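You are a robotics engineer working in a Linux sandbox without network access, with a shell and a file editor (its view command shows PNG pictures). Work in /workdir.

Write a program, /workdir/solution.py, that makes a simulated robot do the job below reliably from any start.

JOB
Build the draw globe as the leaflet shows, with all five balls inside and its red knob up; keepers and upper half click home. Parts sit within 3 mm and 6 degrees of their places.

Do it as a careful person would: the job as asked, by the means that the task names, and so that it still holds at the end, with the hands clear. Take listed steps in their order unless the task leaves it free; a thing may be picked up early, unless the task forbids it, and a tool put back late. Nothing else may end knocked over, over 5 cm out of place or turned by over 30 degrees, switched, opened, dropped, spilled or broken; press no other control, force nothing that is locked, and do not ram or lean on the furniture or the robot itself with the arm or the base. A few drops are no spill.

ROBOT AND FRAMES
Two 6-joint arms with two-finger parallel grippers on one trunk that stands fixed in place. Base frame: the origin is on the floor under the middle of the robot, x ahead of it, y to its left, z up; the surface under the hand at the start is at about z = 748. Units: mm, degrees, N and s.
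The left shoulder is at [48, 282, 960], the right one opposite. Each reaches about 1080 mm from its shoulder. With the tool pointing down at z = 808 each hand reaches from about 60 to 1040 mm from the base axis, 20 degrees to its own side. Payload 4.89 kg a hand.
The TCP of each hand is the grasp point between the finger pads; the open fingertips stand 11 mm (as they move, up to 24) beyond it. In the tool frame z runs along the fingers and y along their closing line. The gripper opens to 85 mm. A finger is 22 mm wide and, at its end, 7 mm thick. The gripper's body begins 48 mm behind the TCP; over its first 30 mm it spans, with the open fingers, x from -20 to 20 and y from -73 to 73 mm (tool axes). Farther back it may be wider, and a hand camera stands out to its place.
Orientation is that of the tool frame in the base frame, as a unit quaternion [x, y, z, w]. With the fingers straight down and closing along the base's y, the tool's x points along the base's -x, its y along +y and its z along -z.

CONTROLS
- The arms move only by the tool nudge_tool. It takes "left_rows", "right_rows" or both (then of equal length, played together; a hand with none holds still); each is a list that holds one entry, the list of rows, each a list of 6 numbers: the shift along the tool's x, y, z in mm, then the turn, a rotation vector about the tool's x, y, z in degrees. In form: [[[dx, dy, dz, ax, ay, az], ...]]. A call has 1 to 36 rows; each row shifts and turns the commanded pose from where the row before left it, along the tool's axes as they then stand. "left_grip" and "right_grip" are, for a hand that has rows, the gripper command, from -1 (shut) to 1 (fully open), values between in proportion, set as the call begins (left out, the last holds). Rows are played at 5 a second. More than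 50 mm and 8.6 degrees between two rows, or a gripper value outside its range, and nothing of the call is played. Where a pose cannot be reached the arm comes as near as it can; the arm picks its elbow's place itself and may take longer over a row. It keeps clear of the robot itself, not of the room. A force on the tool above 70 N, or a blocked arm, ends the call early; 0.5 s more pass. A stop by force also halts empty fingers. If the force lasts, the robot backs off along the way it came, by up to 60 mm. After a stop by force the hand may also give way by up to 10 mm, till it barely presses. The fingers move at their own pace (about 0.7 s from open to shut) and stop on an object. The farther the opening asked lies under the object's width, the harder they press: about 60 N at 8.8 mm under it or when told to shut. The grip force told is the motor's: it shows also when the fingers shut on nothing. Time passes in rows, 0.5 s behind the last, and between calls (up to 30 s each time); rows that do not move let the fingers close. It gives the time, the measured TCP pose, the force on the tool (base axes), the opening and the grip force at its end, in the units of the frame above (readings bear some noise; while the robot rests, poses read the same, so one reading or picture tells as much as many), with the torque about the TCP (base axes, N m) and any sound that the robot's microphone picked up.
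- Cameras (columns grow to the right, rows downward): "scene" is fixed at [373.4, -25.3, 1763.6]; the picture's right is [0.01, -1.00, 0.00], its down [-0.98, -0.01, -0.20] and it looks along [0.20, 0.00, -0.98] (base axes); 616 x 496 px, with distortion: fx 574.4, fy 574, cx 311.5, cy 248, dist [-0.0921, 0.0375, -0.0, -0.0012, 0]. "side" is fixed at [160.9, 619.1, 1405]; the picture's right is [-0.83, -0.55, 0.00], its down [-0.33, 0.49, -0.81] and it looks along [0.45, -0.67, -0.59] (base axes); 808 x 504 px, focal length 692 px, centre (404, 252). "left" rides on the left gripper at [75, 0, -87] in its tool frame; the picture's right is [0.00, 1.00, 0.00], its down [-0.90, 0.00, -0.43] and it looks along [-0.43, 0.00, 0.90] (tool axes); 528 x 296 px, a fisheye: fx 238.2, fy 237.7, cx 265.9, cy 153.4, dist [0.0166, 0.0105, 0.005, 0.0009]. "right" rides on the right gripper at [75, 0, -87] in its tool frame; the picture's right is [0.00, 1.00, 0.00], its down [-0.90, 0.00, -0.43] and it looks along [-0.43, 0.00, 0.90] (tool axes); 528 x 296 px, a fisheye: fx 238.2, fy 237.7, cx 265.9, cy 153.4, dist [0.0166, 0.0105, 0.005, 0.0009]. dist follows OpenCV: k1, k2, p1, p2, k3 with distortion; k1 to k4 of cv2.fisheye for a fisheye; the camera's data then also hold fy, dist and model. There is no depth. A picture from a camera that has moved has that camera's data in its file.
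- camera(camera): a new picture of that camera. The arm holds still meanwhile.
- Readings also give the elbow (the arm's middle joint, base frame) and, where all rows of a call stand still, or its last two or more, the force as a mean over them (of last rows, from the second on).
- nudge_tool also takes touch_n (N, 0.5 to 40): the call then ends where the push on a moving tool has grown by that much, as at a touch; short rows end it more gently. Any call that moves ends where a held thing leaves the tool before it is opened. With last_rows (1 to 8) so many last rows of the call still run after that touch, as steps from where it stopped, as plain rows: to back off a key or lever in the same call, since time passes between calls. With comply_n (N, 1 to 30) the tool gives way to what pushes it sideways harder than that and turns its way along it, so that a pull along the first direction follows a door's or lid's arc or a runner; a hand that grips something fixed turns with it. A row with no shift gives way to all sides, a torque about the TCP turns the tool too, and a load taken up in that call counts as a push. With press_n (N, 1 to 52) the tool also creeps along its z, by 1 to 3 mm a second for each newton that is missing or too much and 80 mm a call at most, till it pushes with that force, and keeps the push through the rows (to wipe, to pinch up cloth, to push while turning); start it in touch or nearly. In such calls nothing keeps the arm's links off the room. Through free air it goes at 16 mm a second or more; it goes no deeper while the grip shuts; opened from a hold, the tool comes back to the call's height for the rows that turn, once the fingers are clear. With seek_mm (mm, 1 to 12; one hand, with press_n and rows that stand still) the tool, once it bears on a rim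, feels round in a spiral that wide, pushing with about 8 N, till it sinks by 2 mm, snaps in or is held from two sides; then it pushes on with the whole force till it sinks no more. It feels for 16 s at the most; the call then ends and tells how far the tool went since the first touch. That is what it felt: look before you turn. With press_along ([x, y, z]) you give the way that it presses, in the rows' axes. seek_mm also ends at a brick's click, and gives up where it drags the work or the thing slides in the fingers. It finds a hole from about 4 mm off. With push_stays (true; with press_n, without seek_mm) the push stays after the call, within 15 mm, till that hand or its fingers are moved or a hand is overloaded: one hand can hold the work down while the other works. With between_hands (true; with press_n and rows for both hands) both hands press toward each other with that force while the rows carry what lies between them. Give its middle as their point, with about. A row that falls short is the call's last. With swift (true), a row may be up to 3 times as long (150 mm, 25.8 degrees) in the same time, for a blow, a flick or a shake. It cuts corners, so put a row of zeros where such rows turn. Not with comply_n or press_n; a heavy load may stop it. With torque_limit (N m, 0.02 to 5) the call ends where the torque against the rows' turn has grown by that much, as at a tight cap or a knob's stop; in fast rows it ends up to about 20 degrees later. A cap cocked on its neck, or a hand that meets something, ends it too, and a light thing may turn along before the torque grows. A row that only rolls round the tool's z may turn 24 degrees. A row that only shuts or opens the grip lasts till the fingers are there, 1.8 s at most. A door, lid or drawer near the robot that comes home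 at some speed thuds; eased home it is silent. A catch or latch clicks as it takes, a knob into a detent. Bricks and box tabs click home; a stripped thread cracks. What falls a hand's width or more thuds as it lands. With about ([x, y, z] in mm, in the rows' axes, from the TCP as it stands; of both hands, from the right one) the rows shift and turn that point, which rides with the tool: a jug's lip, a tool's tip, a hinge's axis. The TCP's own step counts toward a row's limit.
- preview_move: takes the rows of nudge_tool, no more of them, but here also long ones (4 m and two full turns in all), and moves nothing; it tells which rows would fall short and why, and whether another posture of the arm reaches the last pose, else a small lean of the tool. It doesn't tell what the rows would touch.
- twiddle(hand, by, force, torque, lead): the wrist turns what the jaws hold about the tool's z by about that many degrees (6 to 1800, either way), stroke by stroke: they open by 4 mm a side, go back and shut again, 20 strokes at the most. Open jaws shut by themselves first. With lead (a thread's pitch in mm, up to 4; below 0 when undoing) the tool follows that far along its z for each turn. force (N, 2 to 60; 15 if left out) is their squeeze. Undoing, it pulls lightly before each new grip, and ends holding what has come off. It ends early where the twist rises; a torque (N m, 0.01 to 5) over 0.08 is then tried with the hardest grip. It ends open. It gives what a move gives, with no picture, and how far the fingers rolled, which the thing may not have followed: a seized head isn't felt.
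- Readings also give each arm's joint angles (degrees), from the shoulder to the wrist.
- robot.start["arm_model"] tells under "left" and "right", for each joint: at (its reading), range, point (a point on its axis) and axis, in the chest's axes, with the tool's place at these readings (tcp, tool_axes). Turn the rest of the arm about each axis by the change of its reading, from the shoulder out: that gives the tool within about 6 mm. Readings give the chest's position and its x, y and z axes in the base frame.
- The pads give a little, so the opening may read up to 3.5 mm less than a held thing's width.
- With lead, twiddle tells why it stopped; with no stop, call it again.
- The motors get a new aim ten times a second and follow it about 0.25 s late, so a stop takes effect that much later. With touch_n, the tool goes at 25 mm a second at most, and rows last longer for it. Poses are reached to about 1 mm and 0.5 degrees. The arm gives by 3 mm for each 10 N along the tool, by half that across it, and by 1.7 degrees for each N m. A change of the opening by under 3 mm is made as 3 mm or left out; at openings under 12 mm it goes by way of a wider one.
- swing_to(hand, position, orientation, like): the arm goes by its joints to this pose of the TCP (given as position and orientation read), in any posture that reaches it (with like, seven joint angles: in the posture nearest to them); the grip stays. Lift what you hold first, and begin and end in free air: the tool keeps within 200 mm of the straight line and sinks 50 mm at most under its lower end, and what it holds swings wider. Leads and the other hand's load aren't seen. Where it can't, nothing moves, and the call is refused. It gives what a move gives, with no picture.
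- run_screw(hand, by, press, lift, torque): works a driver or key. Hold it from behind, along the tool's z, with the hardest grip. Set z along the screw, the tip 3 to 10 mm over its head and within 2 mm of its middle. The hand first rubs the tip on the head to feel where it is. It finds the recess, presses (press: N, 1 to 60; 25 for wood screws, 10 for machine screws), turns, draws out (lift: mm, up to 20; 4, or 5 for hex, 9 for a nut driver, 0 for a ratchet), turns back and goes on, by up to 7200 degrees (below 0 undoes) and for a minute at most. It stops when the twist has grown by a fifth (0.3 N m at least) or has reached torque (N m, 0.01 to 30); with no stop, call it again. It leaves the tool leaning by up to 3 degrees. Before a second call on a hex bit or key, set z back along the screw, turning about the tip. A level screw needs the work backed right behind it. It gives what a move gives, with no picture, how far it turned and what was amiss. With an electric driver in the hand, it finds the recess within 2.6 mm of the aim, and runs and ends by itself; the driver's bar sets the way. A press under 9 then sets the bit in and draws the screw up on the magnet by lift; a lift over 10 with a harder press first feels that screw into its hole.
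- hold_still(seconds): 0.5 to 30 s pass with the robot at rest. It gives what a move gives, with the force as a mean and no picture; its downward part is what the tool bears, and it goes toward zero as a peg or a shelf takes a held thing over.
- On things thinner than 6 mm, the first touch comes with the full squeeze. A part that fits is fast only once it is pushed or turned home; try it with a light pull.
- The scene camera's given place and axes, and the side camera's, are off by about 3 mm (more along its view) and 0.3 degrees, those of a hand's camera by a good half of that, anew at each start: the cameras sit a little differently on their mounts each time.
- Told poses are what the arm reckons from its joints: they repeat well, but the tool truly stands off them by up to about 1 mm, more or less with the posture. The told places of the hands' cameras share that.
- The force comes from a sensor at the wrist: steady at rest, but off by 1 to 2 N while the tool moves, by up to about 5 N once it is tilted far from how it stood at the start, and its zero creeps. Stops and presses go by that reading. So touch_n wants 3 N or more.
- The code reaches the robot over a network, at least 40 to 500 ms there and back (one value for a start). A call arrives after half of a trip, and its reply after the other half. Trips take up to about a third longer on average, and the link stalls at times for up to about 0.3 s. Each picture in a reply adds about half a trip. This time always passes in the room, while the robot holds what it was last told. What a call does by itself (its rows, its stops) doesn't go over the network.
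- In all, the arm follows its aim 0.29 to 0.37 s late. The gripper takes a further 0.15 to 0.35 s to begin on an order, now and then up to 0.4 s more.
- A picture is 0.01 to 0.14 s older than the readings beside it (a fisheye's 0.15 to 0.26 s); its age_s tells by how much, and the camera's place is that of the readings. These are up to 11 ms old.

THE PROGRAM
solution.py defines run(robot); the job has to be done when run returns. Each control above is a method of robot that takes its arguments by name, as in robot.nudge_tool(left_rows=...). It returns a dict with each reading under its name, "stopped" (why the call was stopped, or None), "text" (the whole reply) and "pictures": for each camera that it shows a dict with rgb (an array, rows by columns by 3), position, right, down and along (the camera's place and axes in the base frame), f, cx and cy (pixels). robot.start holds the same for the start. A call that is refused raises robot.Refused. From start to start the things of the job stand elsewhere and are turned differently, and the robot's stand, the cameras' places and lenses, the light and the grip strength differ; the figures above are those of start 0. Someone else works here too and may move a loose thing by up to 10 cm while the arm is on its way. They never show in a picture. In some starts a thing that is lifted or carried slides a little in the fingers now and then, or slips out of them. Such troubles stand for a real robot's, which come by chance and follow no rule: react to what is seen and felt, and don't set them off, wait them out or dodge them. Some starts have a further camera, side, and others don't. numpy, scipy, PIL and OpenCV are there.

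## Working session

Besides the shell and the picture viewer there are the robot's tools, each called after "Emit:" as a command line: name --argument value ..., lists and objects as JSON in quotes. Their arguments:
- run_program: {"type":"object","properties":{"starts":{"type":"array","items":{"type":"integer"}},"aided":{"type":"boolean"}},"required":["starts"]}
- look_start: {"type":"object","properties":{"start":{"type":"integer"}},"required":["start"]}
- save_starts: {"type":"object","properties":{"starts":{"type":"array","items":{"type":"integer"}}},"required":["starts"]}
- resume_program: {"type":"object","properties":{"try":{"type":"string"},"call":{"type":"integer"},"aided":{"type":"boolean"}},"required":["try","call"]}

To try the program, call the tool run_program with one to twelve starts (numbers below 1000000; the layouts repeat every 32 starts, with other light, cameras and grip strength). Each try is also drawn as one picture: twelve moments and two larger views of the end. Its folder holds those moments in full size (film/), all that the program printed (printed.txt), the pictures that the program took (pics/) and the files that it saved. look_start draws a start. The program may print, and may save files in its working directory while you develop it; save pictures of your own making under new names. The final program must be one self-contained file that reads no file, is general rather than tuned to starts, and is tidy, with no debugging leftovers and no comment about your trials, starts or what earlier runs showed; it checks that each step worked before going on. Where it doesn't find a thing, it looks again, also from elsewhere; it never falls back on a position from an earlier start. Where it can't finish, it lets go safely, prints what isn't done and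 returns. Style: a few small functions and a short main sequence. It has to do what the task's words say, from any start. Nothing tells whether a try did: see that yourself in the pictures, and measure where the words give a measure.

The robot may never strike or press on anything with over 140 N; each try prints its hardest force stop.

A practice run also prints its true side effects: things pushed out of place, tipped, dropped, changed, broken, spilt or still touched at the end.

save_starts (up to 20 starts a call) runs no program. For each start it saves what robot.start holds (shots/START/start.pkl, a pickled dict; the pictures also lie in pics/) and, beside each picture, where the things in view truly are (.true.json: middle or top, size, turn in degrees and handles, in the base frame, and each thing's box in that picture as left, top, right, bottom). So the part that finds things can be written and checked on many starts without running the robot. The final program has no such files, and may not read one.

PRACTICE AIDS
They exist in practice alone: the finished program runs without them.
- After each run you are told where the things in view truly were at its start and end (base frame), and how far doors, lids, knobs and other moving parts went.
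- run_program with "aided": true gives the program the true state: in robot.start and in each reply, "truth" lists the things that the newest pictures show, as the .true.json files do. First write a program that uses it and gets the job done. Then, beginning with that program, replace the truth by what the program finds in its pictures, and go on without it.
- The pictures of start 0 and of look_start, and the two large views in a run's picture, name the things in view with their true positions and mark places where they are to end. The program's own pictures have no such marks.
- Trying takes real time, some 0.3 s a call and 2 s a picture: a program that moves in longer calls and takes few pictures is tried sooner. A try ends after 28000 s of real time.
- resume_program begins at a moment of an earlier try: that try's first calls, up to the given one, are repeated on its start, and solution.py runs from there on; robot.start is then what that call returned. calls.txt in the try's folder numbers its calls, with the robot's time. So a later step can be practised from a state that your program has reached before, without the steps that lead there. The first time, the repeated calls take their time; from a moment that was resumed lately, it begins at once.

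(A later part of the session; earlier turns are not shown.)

```bash
cd /workdir; ls; cat build.sh; wc -l src/*
```

```text
__pycache__
build.sh
common.py
crop.py
dev.py
ed.py
ends.py
exp
final_v1.py
final_v2.py
fs.py
fw.py
fz.py
layouts.txt
lf1.py
lf2.py
lv.py
meas.py
mock.py
mont.py
o1.py
o2.py
o3.py
o4.py
o5.py
o6.py
o7.py
o8.py
o9.py
p1.py
p2.py
p3.py
p4.py
p5.py
par.sh
pb.py
pics
q1.py
q2.py
q3.py
q4.py
q5.py
q6.py
q7.py
q8.py
q9.py
r1.py
r10.py
r11.py
r12.py
r13.py
r2.py
r3.py
r4.py
r5.py
r6.py
r7.py
r8.py
r9.py
resume.txt
runs
shots
sl.sh
sm.sh
solution.py
src
src_bak5
src_bak6
src_bak7
src_bak8
src_v2
start0
sv.py
t1.py
t10.py
t2.py
t3.py
t4.py
t5.py
t6.py
t7.py
t8.py
t9.py
tr.py
tw.py
tw2.py
tw3.py
v
#!/bin/sh
# usage: build.sh [snippet ...]   (snippets from exp/ are appended)
cd /workdir
cat src/*.py > solution.py
for f in "$@"; do cat exp/$f.py >> solution.py; done
python -c "import ast;ast.parse(open('/workdir/solution.py').read())" && wc -l solution.py
  195 src/a_geometry.py
  207 src/b_models.py
  271 src/c_vision.py
   99 src/d_find.py
  186 src/e_arm.py
   77 src/f_plan.py
  275 src/g_cell.py
  228 src/h_steps.py
  271 src/i_build.py
 1809 total
```

```bash
cd /workdir; cat src/a_geometry.py src/b_models.py
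```

```text
"""Builds the draw globe: finds each part with the hand cameras, plans a grasp and fits it."""
import collections
import collections
import contextlib
import copy
import functools
import itertools

import cv2
import numpy as np
from scipy.spatial.transform import Rotation

X, Y, Z = np.eye(3)
inv = np.linalg.inv


# ------------------------------------------------------------------ poses and solids

def pose(at=(0, 0, 0), turn=(0, 0, 0)):
    """A 4x4 pose from a place (mm) and a rotation vector (degrees)."""
    matrix = np.eye(4)
    matrix[:3, :3] = Rotation.from_rotvec(turn, degrees=True).as_matrix()
    matrix[:3, 3] = at
    return matrix


def turned(axis, degrees):
    return pose(turn=axis * degrees)


def turn_of(matrix):
    return Rotation.from_matrix(matrix[:3, :3]).as_rotvec(degrees=True)


def nudge(pivot, values):
    """The motion that shifts by three values and turns by three more, in the pivot's axes."""
    return pivot @ pose(values[:3], values[3:]) @ inv(pivot)


def carry(frame, points):
    return points @ frame[:3, :3].T + frame[:3, 3]


def length(vectors):
    return np.sqrt(np.einsum('...i,...i->...', vectors, vectors))


def unit(vectors):
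    return vectors / np.maximum(length(vectors), 1e-9)[..., None]


def box(x, y, z, frame=np.eye(4)):
    """A block; each extent is a (low, high) pair or a width about the middle."""
    spans = np.array([s if np.ndim(s) else (-s / 2, s / 2) for s in (x, y, z)], float)
    return 'box', frame @ pose(spans.mean(1)), np.diff(spans)[:, 0] / 2


def rod(radius, span, frame=np.eye(4)):
    """A cylinder along the frame's z."""
    return ('rod',) + box(2 * radius, 2 * radius, span, frame)[1:]


def ball(radius, at=(0, 0, 0)):
    return 'ball', pose(at), np.full(3, float(radius))


def solid_distance(solid, points):
    kind, frame, half = solid
    local = (points - frame[:3, 3]) @ frame[:3, :3]
    if kind == 'ball':
        return length(local) - half[0]
    if kind == 'rod':
        local[..., 0] = local[..., 1] = length(local[..., :2])
    over = np.abs(local) - half
    inside = np.minimum(np.maximum(np.maximum(over[..., 0], over[..., 1]), over[..., 2]), 0)
    return length(np.maximum(over[..., kind == 'rod':], 0)) + inside


def solid_edges(solid, step):
    """Points on a solid's edges: rows of place, tangent and the two faces' normals."""
    kind, frame, half = solid
    rows = []
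    if kind == 'box':
        for (t, a, b), i, j in itertools.product([(X, Y, Z), (Y, Z, X), (Z, X, Y)], (-1, 1), (-1, 1)):
            count = max(2, round(2 * half @ t / step))
            rows += [[(t * ((2 * k + 1) / count - 1) + i * a + j * b) * half, t, i * a, j * b]
                     for k in range(count)]
    if kind == 'rod':
        for angle, i in itertools.product(np.arange(0, 2 * np.pi, step / half[0]), (-1, 1)):
            out = X * np.cos(angle) + Y * np.sin(angle)
            rows.append([(out + i * Z) * half, np.cross(Z, out), out, i * Z])
    rows = np.reshape(rows, (-1, 4, 3)) @ frame[:3, :3].T
    rows[:, 0] += frame[:3, 3]
    return rows


def solid_skin(solid, step):
    """Points on a solid's curved faces: rows of place and normal."""
    kind, frame, half = solid
    rows = np.zeros((0, 2, 3))
    if kind == 'rod':
        count = max(2, round(2 * half[2] / step))
        angle, height = np.meshgrid(np.arange(36) * np.pi / 18, (2 * np.arange(count) + 1) / count - 1)
        out = np.stack([np.cos(angle), np.sin(angle), 0 * angle], -1).reshape(-1, 3)
        rows = np.stack([(out + height.reshape(-1, 1) * Z) * half, out], 1)
    if kind == 'ball':
        height = np.linspace(-1, 1, 400)
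        angle, across = np.arange(400) * 2.39996, np.sqrt(1 - height ** 2)
        out = np.stack([across * np.cos(angle), across * np.sin(angle), height], 1)
        rows = np.stack([out * half, out], 1)
    rows = rows @ frame[:3, :3].T
    rows[:, 0] += frame[:3, 3]
    return rows


class Shape:
    """Solids less holes. `marks` only add edges; `bulk` only takes up room (glass, margins)."""

    def __init__(self, solids, holes=(), marks=(), bulk=(), step=3.0):
        self.solids, self.holes, self.bulk = list(solids), list(holes), list(bulk)
        self.marks, self.step = list(marks), step
        corners = np.array(list(itertools.product((-1, 1), repeat=3)))
        corners = np.vstack([carry(frame, corners * half) for _, frame, half in self.solids + self.bulk])
        self.bounds = box(*zip(corners.min(0), corners.max(0)))

    def distance(self, points, with_bulk=False):
        solids = self.solids + self.bulk * with_bulk
        result = np.min([solid_distance(s, points) for s in solids], 0, initial=1e4)
        for hole in self.holes:
            result = np.maximum(result, -solid_distance(hole, points))
        return result

    def surface(self, step):
        """Points all over the outside, about `step` apart."""
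        points = []
        for kind, frame, half in self.solids + self.bulk:
            grid = itertools.product(*[np.linspace(-1, 1, max(2, round(2 * h / step) + 1)) for h in half])
            cube = np.array([p for p in grid if np.abs(p).max() == 1])
            rounded = slice({'box': 0, 'rod': 2, 'ball': 3}[kind])
            cube[:, rounded] = unit(cube[:, rounded]) * np.abs(cube[:, rounded]).max(1, keepdims=True, initial=0)
            points.append(carry(frame, cube * half))
        points = np.vstack(points)
        return points[np.abs(self.distance(points, True)) < 0.05]

    def points(self):
        return self.surface(1.5 + length(self.bounds[2]) / 12)

    def filled(self):
        return Shape(self.solids + self.bulk)

    def hulls(self):
        return [Shape([solid]).surface(max(10, solid[2].max() / 8)) for solid in self.solids]

    def creases(self):
        rows = np.vstack([solid_edges(s, self.step) for s in self.solids + self.holes])
        filled = sum(self.distance(rows[:, 0] + 0.1 * (i * rows[:, 2] + j * rows[:, 3])) < 0
                     for i in (-1, 1) for j in (-1, 1))
        marked = [solid_edges(s, self.step) for s in self.marks]
        return np.vstack([rows[filled % 2 == 1]] + marked)[:, :2]

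    def skin(self):
        rows = np.vstack([solid_skin(s, self.step) for s in self.solids])
        return rows[np.abs(self.distance(rows[:, 0])) < 0.05]


class Thing:
    """A shape at a pose; `doubt` is by how many mm it may really stand out beyond that."""

    def __init__(self, shape, where, doubt=1.0):
        self.shape, self.pose, self.doubt = shape, where, doubt

    @property
    def middle(self):
        return carry(self.pose, self.shape.bounds[1][:3, 3])

    def distance(self, points, with_bulk=False, reach=40):
        """Distance from the thing; beyond `reach` that from its bounding box will do."""
        local = carry(inv(self.pose), points)
        result = solid_distance(self.shape.bounds, local)
        near = result < reach
        if near.any():
            result[near] = self.shape.distance(local[near], with_bulk)
        return result


def distance(things, points, with_bulk=False):
    result = np.full(points.shape[:-1], 1e4)
    for thing in things:
        result = np.minimum(result, thing.distance(points, with_bulk))
    return result


# ------------------------------------------------------------------ the hand

CAMERA_MOUNT = pose((75, 0, -87), -25.5 * Y) @ turned(Z, 90)
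ALONG_X = turned(Y, 90)
DOWN = turned(Y, 180)


def fingertip(gap):
    """How far the fingertips stand beyond the TCP at this opening."""
    return np.sqrt(57.5 ** 2 - (gap / 2 - 5.5) ** 2) - 33


def finger_solids(gap):
    """The two pads with their backs, and the links behind them."""
    tip, pad = fingertip(gap), gap / 2
    solids = [box(width, (pad + inner, pad + outer), (tip - back, tip - front), side)
              for width, inner, outer, back, front in
              [(22, 0, 7.5, 37.5, 0), (15, 7, 13.5, 37.5, 10), (28, 2, 24, 48, 36), (40, 0, 31, 85, 44)]
              for side in (np.eye(4), turned(Z, 180))]
    return solids[:4], solids[4:]


PAD_FACES = np.array(list(itertools.product(np.linspace(-10, 10, 11), (-0.5, 0.5), np.arange(-31, 0, 1.5))))
PALM = [rod(38, (-150, -63)), box(40, 60, (-70, -48))]
CAMERA_BODY = [box(44, 36, (-40, 3), CAMERA_MOUNT), box((30, 80), 24, (-125, -100))]
PAD_EDGES = np.array([((x, y * side, z), along) for side in (-1, 1) for x, y, z, along in
                      [(x, y, z, Z) for x, y in ((-11, 42.55), (11, 44.1)) for z in range(-22, 5, 2)]
                      + [(x, 42.55, z, X) for x in range(-6, 7, 2) for z in (10.7, -26.8)]])


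def contact(shape, tool, gap):
    """How much of the pads lies on the shape, with the tool at this pose in the shape's frame."""
    faces = carry(tool, PAD_FACES * (1, gap, 1) + fingertip(gap) * Z)
    return (shape.distance(faces) < 0.8) @ (1 - (PAD_FACES[:, 0] / 13) ** 2)


@functools.cache
def gripper_shape(gap):
    pads, links = finger_solids(gap)
    return Shape(pads + links + PALM)


@functools.cache
def gripper_points(gap, coarseness=1):
    """Points on the hand, each with the extra room that it wants: rows of x, y, z, room."""
    pads, links = finger_solids(gap)
    rows = []
    for solids, step, room in (pads, 3.5, 0), (links, 8, 2), (PALM + CAMERA_BODY, 14, 8):
        points = Shape(solids).surface(step * coarseness)
        rows.append(np.c_[points, np.full(len(points), room)])
    return np.vstack(rows)


# ------------------------------------------------------------------ the bench and the kit

def socket(x, y, size, foot, top):
    """The four walls of a holder."""
    (long, wide), at, wall = size, pose((x, y, 0)), 4.3
    return [wall_box for side in (at, at @ turned(Z, 180)) for wall_box in
            (box((long / 2 - wall, long / 2), wide, (foot, top), side),
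             box(long - 2 * wall, (wide / 2 - wall, wide / 2), (foot, top), side))]


TABLE_HEIGHT = 740
BENCH = Shape(
    [box((-165, 135), (125, 290), (0, 8)), box((-165, 135), (-295, -125), (0, 8)),
     box((-160, -100), 60, (0, 4)), *socket(-130, 0, (55, 27), 4, 16),
     *socket(-45, 190, (33, 25), 8, 26), *socket(-45, 255, (33, 25), 8, 26),
     *socket(-120, 190, (20, 24.5), 8, 16), *socket(-120, 255, (20, 24.5), 8, 16)],
    bulk=[rod(22, (8, 15), pose((65, 208, 0)))]
    + [rod(8, (8, 16), pose((x, y, 0))) for x, y in
       [(-125, -155), (-125, -210), (-125, -265), (-70, -183), (-70, -237)]],
    step=6)
TABLE = Shape([box((-207, 600), 2400, (-60, 0))])
LEANING = pose(154 * X, 28.5 * Y)
LEAFLET = Shape([box((0, 3), 420, (0, 306), LEANING)], bulk=[box((0, 200), 420, (0, 306), LEANING)], step=8)
SHIRTS = Shape([box((-148, 72), (387, 580), (0, 62))])
OTHER_TRAY = Shape([box((-165, 135), (-525, -360), (0, 8))])
OTHER_KIT = Shape([box((-165, 135), (-1000, -535), (0, 50)), rod(27, (8, 35), pose((-60, -410, 0))),
                   box((-145, -115), (-500, -395), (8, 26)), rod(46, (8, 60), pose((65, -445, 0))),
                   rod(55, (45, 114), pose((65, -445, 0))), box((48, 82), (-540, -350), (105, 115)),
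                   box((0, 200), (-1000, -400), (0, 306), LEANING)])

BASE = Shape([box(190, 110, (0, 24))],
             [box((x - 7.6, x + 7.6), 23.4, (6, 24)) for x in (-73, 73)], step=4)
UPRIGHT = Shape([box(14, 34, (18, 117.8)), box(14, 22, (0, 18))], [box(14, 10, (100, 117.8))])
KEEPER = Shape([box(16, 34, 12), box(13.4, 9, (-14.5, -6))], step=2)
WHEEL = Shape([rod(21.6, 16, ALONG_X)], marks=[box(16, 15.6, 15.6)], step=2)
BALL = Shape([ball(7.5)])
LOWER_HALF = Shape(
    [rod(54, 13.6), rod(6.8, 129, ALONG_X), rod(4, 166, ALONG_X),
     box((82.5, 100), 8, 8), box((-100, -82.5), 8, 8)],
    [rod(47, 13.6), ball(47), box(110, 110, (6.8, 60))],
    marks=[rod(19, (-44.6, -44.5))], bulk=[ball(50), rod(18, (-56, -47))])
UPPER_HALF = Shape([rod(54, (7, 12)), rod(46, (0, 7)), rod(12, (55, 73))],
                   [rod(43, (0, 12)), box(110, 110, (-60, 0))], bulk=[ball(50, (0, 0, 7))])


def spins(axis, step):
    return [turned(axis, angle) for angle in range(0, 360, step)]


class Kind:
    """A kind of thing. It may lie in any of its `rests`; `twins` are the turns that leave it the
    same. `pinches` are frames whose y is a line along which the fingers may close on it, each
    with the width there; the fingers come in at the `angles`, `depths` and `offsets` about it."""

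    def __init__(self, name, shape, colour, rests, twins, slack, pinches=(), angles=(), depths=(), offsets=(0,)):
        self.name, self.shape, self.colour, self.slack = name, shape, colour, slack
        self.rests, self.twins = np.array(rests), np.array(twins)
        self.choices = pinches, angles, depths, offsets
        self.size = length(shape.bounds[2])

    def apart(self, one, other):
        """By how many mm and how many degrees two poses of it differ."""
        shift = length(carry(one, self.shape.bounds[1][:3, 3]) - carry(other, self.shape.bounds[1][:3, 3]))
        trace = np.trace((inv(one) @ other @ self.twins)[:, :3, :3], axis1=1, axis2=2).max()
        return np.array([shift, np.degrees(np.arccos(np.clip((trace - 1) / 2, -1, 1)))])

    def all_ways(self, poses):
        """The poses, each turned in the ways that leave the part the same."""
        return np.array([where @ twin for where in poses for twin in self.twins[::len(self.twins) // 13 + 1]])

    def probes(self):
        """Points inside it, just outside it, on its edges and on its surface."""
        random = np.random.default_rng(0)
        _, frame, half = self.shape.bounds
        margin = 4 + self.size / 20
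        points = carry(frame, random.uniform(-1, 1, (30000, 3)) * (half + margin + 2))
        depth = self.shape.distance(points)
        plain = Shape(self.shape.solids, self.shape.holes + self.shape.marks).distance(points) < -1.5
        return (points[plain][:60], points[np.abs(depth - margin) < 2][:60],
                random.permutation(self.shape.creases[:, 0])[:120],
                random.permutation(self.shape.points)[:100])

    def grips(self):
        """The TCP's poses on the part, the widths there, and the shares of the best contact."""
        found = []
        for (frame, width), angle, depth, offset, flip in itertools.product(*self.choices, HALF_TURNS):
            grip = frame @ DOWN @ turned(Y, angle) @ pose((offset, 0, depth - fingertip(width))) @ flip
            if self.shape.distance(carry(grip, gripper_points(width + 8)[::3, :3]), True).min() > 1:
                found.append((grip, width, contact(self.shape, grip, width)))
        grips, widths, contacts = map(np.array, zip(*found))
        return grips, widths, contacts / contacts.max()


class Part(Thing):
    def __init__(self, kind, where):
        super().__init__(kind.shape, where, doubt=2)
        self.kind, self.fitted = kind, False
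        self.snags = []  # tool poses at which grasping it was tried in vain
        self.laid_at = np.zeros(3)

    def settle(self, supports):
        """Lays it level, and onto its support, if it nearly lies so."""
        up, middle = self.pose[2, :3], self.middle
        level = unit(np.where(np.abs(up) < 0.05, 0, up))
        self.pose = self.pose @ pose(turn=np.degrees(np.cross(level, up)))
        self.pose = pose(middle - self.middle) @ self.pose
        gap = distance(supports, carry(self.pose, self.shape.points), True).min()
        if -2 - self.kind.size / 20 < gap < 6:
            self.pose = pose(-gap * Z) @ self.pose


DARK, WOOD, WALNUT, RED, YELLOW, EDGE, ROOM = range(7)
LEVEL = [np.eye(4)]
ANY_FACE = [*spins(X, 180), turned(X, 90), turned(Y, 90)]
HALF_TURNS = spins(Z, 180)
FIXED = 1e-3
SLIDING = 4, 4, FIXED, FIXED, FIXED, 3
ROLLING = 3, 3, 1.5, FIXED, FIXED, FIXED
TUMBLING = 3, 3, 1.5, 5, 5, 5
ALL_ROUND = range(-165, 181, 15)
BENCHES = Kind('bench', BENCH, WOOD, LEVEL, LEVEL, SLIDING)
BASES = Kind('base', BASE, WALNUT, LEVEL, HALF_TURNS, SLIDING)
UPRIGHTS = Kind('upright', UPRIGHT, WOOD, ANY_FACE, HALF_TURNS, TUMBLING,
                [(pose(z * Z, yaw * Z), width) for z in (30, 65, 100) for yaw, width in ((0, 34), (90, 14))],
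                ALL_ROUND, (0, 4, 8, 15))
KEEPERS = Kind('keeper', KEEPER, DARK, ANY_FACE, HALF_TURNS, TUMBLING,
               [(np.eye(4), 34), (turned(Z, 90), 16), (pose(-4.25 * Z, 90 * X), 20.5)],
               ALL_ROUND, (-2.5, -1.5, -0.5, 1, 3, 5), (-3, 0, 3))
WHEELS = Kind('hand wheel', WHEEL, DARK, [ALONG_X, *spins(X, 30)[:3]],
              [a @ b for a in spins(X, 90) for b in HALF_TURNS], TUMBLING,
              [(spin, 43) for spin in spins(X, 15)[:12]], ALL_ROUND, (-1, 2, 6, 10), (-4, 0, 4))
BALLS = Kind('ball', BALL, YELLOW, LEVEL, spins(Z, 30), ROLLING, [(spin, 15) for spin in spins(Z, 15)[:12]],
             (-45, -30, -15, 0, 15, 30, 45), (2, 3.5, 5), (-8.5, -5, 0, 5, 8.5))
LOWER_HALVES = Kind('lower half', LOWER_HALF, RED, LEVEL, HALF_TURNS, TUMBLING,
                    [(side @ turned(Z, yaw) @ pose(51 * Y), 8) for side in HALF_TURNS for yaw in range(-40, 41, 20)]
                    + [(side @ pose(67 * X, roll * X), 13.6) for side in HALF_TURNS for roll in range(-90, 91, 15)],
                    range(-30, 31, 15), (2, 4))
UPPER_HALVES = Kind('upper half', UPPER_HALF, RED, [turned(X, 128), *LEVEL], spins(Z, 5), TUMBLING,
                    [(spin @ pose(66 * Z), 24) for spin in spins(Z, 20)[:9]]
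                    + [(spin @ pose((0, 48.5, 9.5), 180 * Y), 11) for spin in spins(Z, 20)],
                    range(-75, 76, 15), (1, 4, 7), (-3, 0, 3))

# The parts' places on the base, whose name plate faces -y, in the order of the leaflet's steps.
PLACES = {UPRIGHTS: [pose((x, 0, 6.2)) for x in (-73, 73)],
          LOWER_HALVES: [pose((0, 0, 110))],
          KEEPERS: [pose((x, 0, 130.2)) for x in (-73, 73)],
          WHEELS: [pose((91, 0, 110))],
          BALLS: [pose((0, 0, 92))] * 5,
          UPPER_HALVES: [pose((0, 0, 110))]}
CLICKING = KEEPERS, UPPER_HALVES
```

```bash
cd /workdir; cat src/c_vision.py src/d_find.py
```

```text
# ------------------------------------------------------------------ pictures

EDGE_CONTRAST = 0.015
GAMMA = 2.2
SURE, LIKELY = 0.8, 0.55


def ramp(values, zero, one):
    return ((values - zero) / (one - zero)).clip(0, 1)


def edge_tensor(image, faint):
    """Per pixel: the products of the image's slopes, and the square of a slope too faint to count."""
    across, down = (cv2.Scharr(image, -1, dx, 1 - dx, scale=1 / 32) for dx in (1, 0))
    return np.stack([across * across, across * down, down * down, faint ** 2], -1)


class View:
    """A hand camera's picture, with the hand's own fingers as they stood in it."""

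    def __init__(self, picture, arm):
        self.arm, self.hand, self.told = arm, gripper_shape(round(arm.gap)), np.eye(4)
        self.told[:3] = np.stack([picture[key] for key in ('right', 'down', 'along', 'position')], 1)
        self.focal = np.array([picture['f'], picture['fy']])
        self.centre = np.array([picture['cx'], picture['cy']])
        self.lens = np.array(picture['dist'])
        self.rgb = cv2.GaussianBlur(picture['rgb'].astype(np.float32), (0, 0), 0.6)
        light = cv2.GaussianBlur((picture['rgb'].astype(np.float32) / 255 + 0.1) ** GAMMA, (0, 0), 0.6)
        self.tensor = edge_tensor(light, EDGE_CONTRAST * GAMMA * cv2.GaussianBlur(light, (0, 0), 2)).mean(2)

    def by_hue(self):
        view, yellow = copy.copy(self), np.log(self.rgb + 8) @ np.float32([0.5, 0.5, -1])
        view.tensor = edge_tensor(yellow, np.full_like(yellow, 0.04))
        return view

    def suited_to(self, thing):
        """This view; for a ball, which is about as bright as wood, with the edges of hue instead."""
        return self.by_hue if thing.shape is BALL else self

    @property
    def tool(self):
        return pose(self.arm.offset) @ self.told @ inv(CAMERA_MOUNT)

    @property
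    def camera(self):
        return self.tool @ self.arm.mount

    def colours(self):
        """Per pixel: how much it looks like each colour, like an edge and like wood in shade."""
        logs = np.log(self.rgb + 8)
        neutral = self.rgb[(np.abs(np.diff(logs)).max(-1) < 0.15) & (self.rgb.min(-1) > 110)]
        white = np.percentile(np.vstack([neutral, np.full((500, 3), 200)]), 70, axis=0)
        red, yellow = np.moveaxis(-np.diff(logs - np.log(white + 8)), -1, 0)
        light = (self.rgb / white).max(-1)
        wood = ramp(red, 0.04, 0.1) * ramp(yellow, 0.1, 0.2) * ramp(yellow - red, -0.04, 0.03)
        patches = ramp(yellow - np.abs(red), 0.18, 0.32) * ramp(red, -0.05, 0) * ramp(light, 0.5, 0.7)
        edge = np.sqrt(self.tensor[..., 0] + self.tensor[..., 2])
        around = cv2.GaussianBlur(edge, (0, 0), 3)
        return np.stack([
            ramp(light, 0.7, 0.5) * ramp(np.abs(red), 0.13, 0.07) * ramp(np.abs(yellow), 0.2, 0.1),
            wood,
            ramp(light, 0.9, 0.7) * ramp(red, 0.03, 0.1) * ramp(yellow, 0.35, 0.22),
            ramp(red - yellow, 0.15, 0.45),
            cv2.erode(cv2.dilate(patches, np.ones((9, 9))), np.ones((7, 7))),
            cv2.GaussianBlur((edge - around) / (around + 1.5 * np.sqrt(self.tensor[..., 3])), (0, 0), 0.7),
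            ramp(light / np.median([1, *light[wood > 0.9]]), 0.92, 0.78)], -1).astype(np.float16)

    def cues(self, backdrop, screens):
        """The colours, less the lit wood of the backdrop, and last where they count at all: not behind
        the hand or the screens."""
        cues, everywhere = self.colours.astype(np.float32), np.moveaxis(np.indices(self.rgb.shape[:2])[::-1], 0, -1)
        cues[..., WOOD] *= 1 - 0.75 * self.covered(backdrop) * (1 - cues[..., -1])
        cues[..., -1] = 1
        return cues * (self.within(everywhere) & ~self.covered([Thing(self.hand, self.tool), *screens]))[..., None]

    def covered(self, things):
        mask = np.zeros(self.rgb.shape[:2], np.uint8)
        for thing in things:
            for hull in thing.shape.hulls:
                local = carry(inv(self.camera) @ thing.pose, hull)
                spots = self.pixels(local[unit(local)[:, 2] > 0.2]).astype(np.int32)
                if len(spots):
                    cv2.fillConvexPoly(mask, cv2.convexHull(spots), 1)
        return cv2.dilate(mask, np.ones((7, 7))) > 0

    def pixels(self, local):
        """Where points given in the camera's frame appear."""
        aside = length(local[..., :2]) + 1e-9
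        angle = np.arctan2(aside, local[..., 2])
        bent = angle * (1 + np.polyval([*self.lens[::-1], 0], angle ** 2))
        return local[..., :2] * (bent / aside)[..., None] * self.focal + self.centre

    def project(self, points):
        return self.pixels(carry(inv(self.camera), points))

    def within(self, pixels):
        size = np.array(self.rgb.shape[1::-1])
        return ((pixels > 2) & (pixels < size - 3)).all(-1) & (length(pixels - self.centre) < 262)

    def sees(self, points, things=()):
        """Which points lie in the picture with none of the things, nor the hand, before them."""
        seen, rays = self.within(self.project(points)), self.camera[:3, 3] - points
        sight = points[::10, None] + np.linspace(0, 1, 20)[:, None] * rays[::10, None]
        things = [thing for thing in (Thing(self.hand, self.tool), *things)
                  if thing.distance(sight, reach=-np.inf).min(initial=np.inf) < 20]
        depth, rays = length(rays) - 25, unit(rays)
        gone = np.full(len(points), 0.7)
        for _ in range(40):
            active = np.flatnonzero(seen & (gone < depth))
            if not len(active):
                break
            room = distance(things, points[active] + gone[active, None] * rays[active])
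            seen[active] = room > -0.02
            gone[active] += np.maximum(room, 0.3 * gone[active].clip(max=12))
        return seen

    def outline(self, thing, others=()):
        """The thing's edges that show here, as places and tangents in its own frame."""
        eye = carry(inv(thing.pose), self.camera[:3, 3])
        skin = thing.shape.skin
        rays = unit(eye - skin[:, 0])
        rim = np.abs((rays * skin[:, 1]).sum(1)) < 0.087
        rims = np.stack([skin[rim, 0] + 0.05 * skin[rim, 1], np.cross(skin[rim, 1], rays[rim])], 1)
        edges = np.vstack([thing.shape.creases, rims])
        edges = edges[np.abs((unit(eye - edges[:, 0]) * edges[:, 1]).sum(1)) < 0.97]
        return edges[self.sees(carry(thing.pose, edges[:, 0]), {thing, *others})]

    def edge_normals(self, placing, edges):
        """Pixels of the edges under a thing-to-camera placing, and the normals to them there."""
        spots = self.pixels(carry(placing, edges[:, 0]))
        along = unit(self.pixels(carry(placing, edges[:, 0] + 0.1 * edges[:, 1])) - spots)
        return spots, along[:, ::-1] * (1, -1)

    def nearest_edges(self, spots, normals, spread):
        """How far along each normal the picture's edge lies (pixels), and how sure that is."""
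        steps = np.arange(-np.ceil(5 * spread) - 1, np.ceil(5 * spread) + 2) / 2
        line = (spots[:, None] + steps[:, None] * normals[:, None]).astype(np.float32)
        tensor = cv2.remap(self.tensor, line, None, cv2.INTER_CUBIC)
        nx, ny = normals.T[..., None]
        facing = (tensor[..., 0] * nx * nx + 2 * tensor[..., 1] * nx * ny + tensor[..., 2] * ny * ny).clip(1e-9)
        total = np.maximum(tensor[..., 0] + tensor[..., 2], facing)
        slope = np.sqrt(facing)
        before, here, after = slope[:, :-2], slope[:, 1:-1], slope[:, 2:]
        peak = (here > before) & (here >= after)
        offset = steps[1:-1] + peak * 0.25 * (before - after) / np.minimum(before - 2 * here + after, -1e-9)
        strength = (facing / (total + np.abs(tensor[..., 3])))[:, 1:-1] ** 3
        weight = peak * strength * np.exp(-0.5 * (offset / spread) ** 2)
        vote = weight * np.sqrt(here)
        return (vote * offset).sum(1) / (vote.sum(1) + 1e-9), weight.max(1)


def match_edges(sightings, slack, spreads):
    """Least-squares fit of parameters, each held near zero by its slack, to the pictures' edges.

    A sighting is (view, edges, placing), where placing(parameters) leads into the camera's frame.
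    """
    values, nudges = np.zeros(len(slack)), 0.01 * np.eye(len(slack))
    for spread in spreads:
        normal_matrix = np.diag(np.array(slack, float) ** -2)
        pull = -normal_matrix @ values
        for view, edges, placing in (sighting for sighting in sightings if len(sighting[1])):
            spots, normals = view.edge_normals(placing(values), edges)
            offsets, weights = view.nearest_edges(spots, normals, spread)
            weights *= min(1, 40 / len(edges))
            moved = view.pixels(np.array([carry(placing(values + n), edges[:, 0]) for n in nudges]))
            rates = ((moved - spots) * normals).sum(-1) / 0.01
            normal_matrix += rates * weights @ rates.T
            pull += rates @ (weights * offsets)
        values += np.linalg.solve(normal_matrix, pull)
    return values


def refine(group, views, others, slack, pivot=None):
    """Moves the things together onto the pictures' edges, within about `slack`: three shifts and
    three turns in the pivot's axes."""
    pivot = pose(group[0].middle) if pivot is None else pivot
    for spreads in (3, 2, 1.5), (1, 1, 0.7, 0.7):
        sightings = [(view.suited_to(thing), view.outline(thing, [*group, *others]),
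                      lambda values, view=view, thing=thing: inv(view.camera) @ nudge(pivot, values) @ thing.pose)
                     for view in views for thing in group]
        motion = nudge(pivot, match_edges(sightings, slack, spreads))
        for thing in group:
            thing.pose = motion @ thing.pose


def calibrate(arm, views, things):
    """Fits how the camera sits on the hand and how far off the arm reckons, from its open pads
    and from things whose places are known."""
    def mount(values):
        return arm.mount @ pose(values[:3], values[3:6])

    def pads_shown(mount):
        return sum(view.nearest_edges(*view.edge_normals(inv(mount), PAD_EDGES), 1.5)[1].sum() for view in views[:6])

    arm.mount = max((arm.mount @ pose(shift) for shift in np.mgrid[-6:6:9j, -6:6:9j, -6:6:9j].reshape(3, -1).T),
                    key=pads_shown)
    for spreads in (3, 2, 2), (1.5, 1, 1, 0.7, 0.7):
        sightings = [(view, PAD_EDGES, lambda values: inv(mount(values))) for view in views]
        sightings += [(view, view.outline(thing, things), lambda values, view=view, thing=thing:
                       inv(pose(values[6:]) @ view.tool @ mount(values)) @ thing.pose)
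                      for view in views for thing in things]
        values = match_edges(sightings, np.repeat((1.5, 0.3, 2), 3), spreads)
        arm.mount, arm.offset = mount(values), arm.offset + values[6:]


def edge_share(group, views, others=(), unseen=0.0):
    """How much of the things' outlines the pictures bear out; `unseen` where they show none."""
    weights = [np.full(10, unseen)]
    for thing, view in itertools.product(group, views):
        edges = view.outline(thing, others)
        if len(edges):
            spots, normals = view.edge_normals(inv(view.camera) @ thing.pose, edges)
            weights.append(view.suited_to(thing).nearest_edges(spots, normals, 0.8)[1])
    return np.concatenate(weights).mean()


def scan(thing, poses, views, others):
    """Puts the thing in that one of the poses which the pictures' edges bear out best."""
    thing.pose = max(poses, key=lambda where: edge_share([Thing(thing.shape, where)], views, others))


def colour_at(points, colour, views, things):
    """The colour's cue at the points, once for each view that shows them."""
    return [float(view.colours[round(row), round(column), colour]) for view in views
            for column, row in view.project(points[view.sees(points, things)])]


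def likeness(part, views, others):
    """About 1 where the views show the part at its pose, near 0 where not; NaN if it is hidden."""
    inside = carry(part.pose, part.kind.probes[0])
    opaque = [Thing(other.shape.filled, other.pose) for other in others if other is not part]
    colours = colour_at(inside, part.kind.colour, views, opaque)
    if len(colours) < len(inside) / 4:
        return np.nan
    if part.kind is BALLS:
        return np.mean(colours) + edge_share([part], views, others) / 2
    return min(1, 2 * np.mean(colours)) * edge_share([part], views, others) / 0.55


def still_there(part, view, others):
    """Whether one view, with its glare and its narrow sight, speaks for the part being at its pose."""
    return edge_share([part], [view], others, 0.5) > 0.25 or not likeness(part, [view], others) < LIKELY


def has_slid(shape, hold, before, after):
    """Whether a held part's edges have left the pixels where an earlier view shows them."""
    edges = before.outline(Thing(shape, before.tool @ hold))
    spots, normals = before.edge_normals(inv(before.arm.mount) @ hold, edges)
    offsets, weights = before.nearest_edges(spots, normals, 1.5)
    spots, weights = spots + offsets[:, None] * normals, weights * normals[:, 1] ** 2
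    shifts = np.arange(-8, 9)
    shares = np.array([after.nearest_edges(spots + (0, shift), normals, 0.8)[1] @ weights for shift in shifts])
    return shares[np.abs(shifts) < 2].max() < max(0.27 * weights.sum(), 0.7 * shares[np.abs(shifts) > 2].max())


def read_roll(wheel, views):
    """Turns the wheel about its axis to match its square insert, trusting near, head-on views most."""
    grid = np.stack(np.meshgrid(*2 * [np.arange(-12, 12.1, 0.4)]), -1)
    total = 0
    for view in views:
        eye = carry(inv(wheel.pose), view.camera[:3, 3])
        face = carry(wheel.pose, np.insert(grid, 0, 8.4 * np.sign(eye[0]), -1))
        face = cv2.remap(view.rgb[..., 0], view.project(face).astype(np.float32), None, cv2.INTER_CUBIC)
        down, across = np.gradient(face)
        slopes = (across + 1j * down)[(length(grid) > 5.5) & (length(grid) < 12)] + 1e-9
        total += (eye[0] / (eye @ eye)) ** 4 * (slopes ** 4 / np.abs(slopes) ** 2).sum() / (np.abs(slopes) ** 2).sum()
    wheel.pose = wheel.pose @ turned(X, np.degrees(np.angle(total)) / 4)


# ------------------------------------------------------------------ finding things

class Evidence:
    """A block of space; each cell holds the mean of the cues that the views show there."""

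    def __init__(self, views, region, step, supports, backdrop=()):
        _, frame, half = region
        counts = (2 * half / step).astype(int) + 1
        self.views, self.supports = views, supports
        self.frame = frame @ pose(-half) @ np.diag([step, step, step, 1])
        self.places = carry(self.frame.astype(np.float32), np.moveaxis(np.indices(counts, np.float32), 0, -1))
        self.cues = np.zeros((*counts, ROOM + 1), np.float32)
        screens = [thing for thing in supports if thing.shape in (UPRIGHT, KEEPER, WHEEL)]
        for view in views:
            cues, to_camera = view.cues(backdrop, screens), inv(view.camera).astype(np.float32)
            for layer, places in zip(self.cues, self.places):
                local = carry(to_camera, places)
                shown = cv2.remap(cues, view.pixels(local).astype(np.float32), None, cv2.INTER_LINEAR)
                layer += shown * (300 / length(local).clip(250))[..., None] ** 3
        self.cues /= self.cues[..., -1:] + 0.3
        self.cues[[0, -1]] = self.cues[:, [0, -1]] = self.cues[:, :, [0, -1]] = -0.5
        self.explain({*supports, *backdrop})
        self.cues[..., ROOM] = [distance(supports, places, True) for places in self.places]

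    def explain(self, things):
        """Takes the room of known things out of the evidence."""
        for thing, (layer, places) in itertools.product(things, zip(self.cues, self.places)):
            depth = Thing(thing.shape.filled, thing.pose).distance(places, reach=2)
            layer[depth < 1, :ROOM] = layer[depth < 1, :ROOM].clip(max=-0.01)
            layer[depth < -1.5, :ROOM] = -0.5

    def sample(self, poses, points, cue):
        if len(poses) > 4000:
            return np.vstack([self.sample(half, points, cue) for half in np.array_split(poses, 2)])
        cells = (inv(self.frame) @ poses).astype(np.float32)
        at = cells[:, :3, :3] @ points.T.astype(np.float32) + cells[:, :3, 3:] + 0.5
        at = np.ravel_multi_index(at.astype(np.int32).transpose(1, 0, 2), self.cues.shape[:3], mode='clip')
        return self.cues.reshape(-1, self.cues.shape[3])[at, cue]

    def score(self, kind, poses):
        """High where a part has its colour inside, none outside, edges on its own, and a support."""
        inside, outside, edges, room = map(functools.partial(self.sample, poses), kind.probes,
                                           (kind.colour, kind.colour, EDGE, ROOM))
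        return (inside.mean(1) - outside.clip(0).sum(1) / ((outside >= 0).sum(1) + 1)
                + 2 * edges.sum(1) / max(1, edges.shape[1]) - 0.04 * (np.abs(room.min(1)) - 1.5).clip(0))

    def guesses(self, kind, count):
        """The likeliest different poses, by hill climbing from many places of the right colour."""
        random, swarm = np.random.default_rng(0), 2000 + 8000 * len(kind.rests) * bool(len(kind.probes[2]))
        odds = self.cues[..., kind.colour].clip(0) ** 2 * (0.03 + self.cues[..., EDGE].clip(0))
        odds = (odds * (self.cues[..., ROOM] < 2 * kind.size)).ravel() + 1e-9
        seeds = self.places.reshape(-1, 3)[random.choice(len(odds), swarm, p=odds / odds.sum(dtype=float))]
        leaning = (random.random(swarm) < 0.4) & (kind.slack is TUMBLING)
        free = leaning[:, None] | (Z > 0)
        turns = (Rotation.from_rotvec(random.normal(0, 0.4, (swarm, 3)) * free)
                 * Rotation.from_rotvec(random.uniform(0, 2 * np.pi, (swarm, 1)) * Z))
        poses = random.choice(kind.rests, swarm)
        poses[:, :3, :3] = turns.as_matrix() @ poses[:, :3, :3]
        poses[:, :3, 3] = seeds - np.einsum('nij,nj->ni', poses[:, :3, :3], random.choice(kind.probes[0], swarm))
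        for _ in range(3):
            poses[:, 2, 3] -= self.sample(poses, kind.probes[3], ROOM).min(1)
        scores, middle = np.full(swarm, -np.inf), kind.shape.bounds[1][:3, 3]
        for stride in np.geomspace(3 + kind.size / 10, 0.5, 80):
            steps = random.normal(0, stride, (2, len(poses), 3)) * (random.random((2, len(poses), 3)) < 0.6)
            trials = poses.copy()
            trials[:, :3, :3] = Rotation.from_rotvec(steps[0] * free / kind.size).as_matrix() @ poses[:, :3, :3]
            steps[1, ~free[:, 0], 2] *= 0.3
            trials[:, :3, 3] += steps[1] + (poses - trials)[:, :3, :3] @ middle
            tried = self.score(kind, trials) - 0.03 * free[:, 0]
            poses[tried > scores], scores = trials[tried > scores], np.maximum(tried, scores)
            keep = np.argsort(-scores)[:int(0.9 * len(scores)) + 60]
            poses, scores, free = poses[keep], scores[keep], free[keep]
        found, flip = [], nudge(pose(middle), [0, 0, 0, *180 * (Y if len(kind.rests) > 1 else Z)])
        for where in poses:
            near = [apart for other in found if (apart := kind.apart(where, other))[0] < kind.size]
            if len(found) < count and len(near) < 3 and all((apart > (5, 20)).any() for apart in near):
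                found += [where, where @ flip] if not near and kind.apart(where, where @ flip)[1] > 20 else [where]
        return found

    def find(self, kind, known, count=9):
        """The best fit of a part of this kind, and its likeness."""
        fits, taken = [], [Thing(thing.shape.filled, thing.pose) for thing in known if thing.shape is not SHIRTS]
        for where in self.guesses(kind, count):
            part, merit = Part(kind, where), self.score(kind, where[None])[0]
            views = nearest_views(self.views, part.middle)
            part.settle(self.supports)
            refine([part], views, known, kind.slack)
            part.settle(self.supports)
            free = np.mean(distance(taken, carry(part.pose, kind.probes[0])) < 0) < 0.15
            like = free * np.nan_to_num(likeness(part, views, known))
            fits.append((like + free + min(merit, self.score(kind, part.pose[None])[0] + 0.15), part, like))
        return max(fits, key=lambda fit: fit[0])[1:]


def nearest_views(views, point):
    views = [view for view in views if view.sees(point[None])[0]]
    return sorted(views, key=lambda view: length(view.camera[:3, 3] - point))[:5]
```

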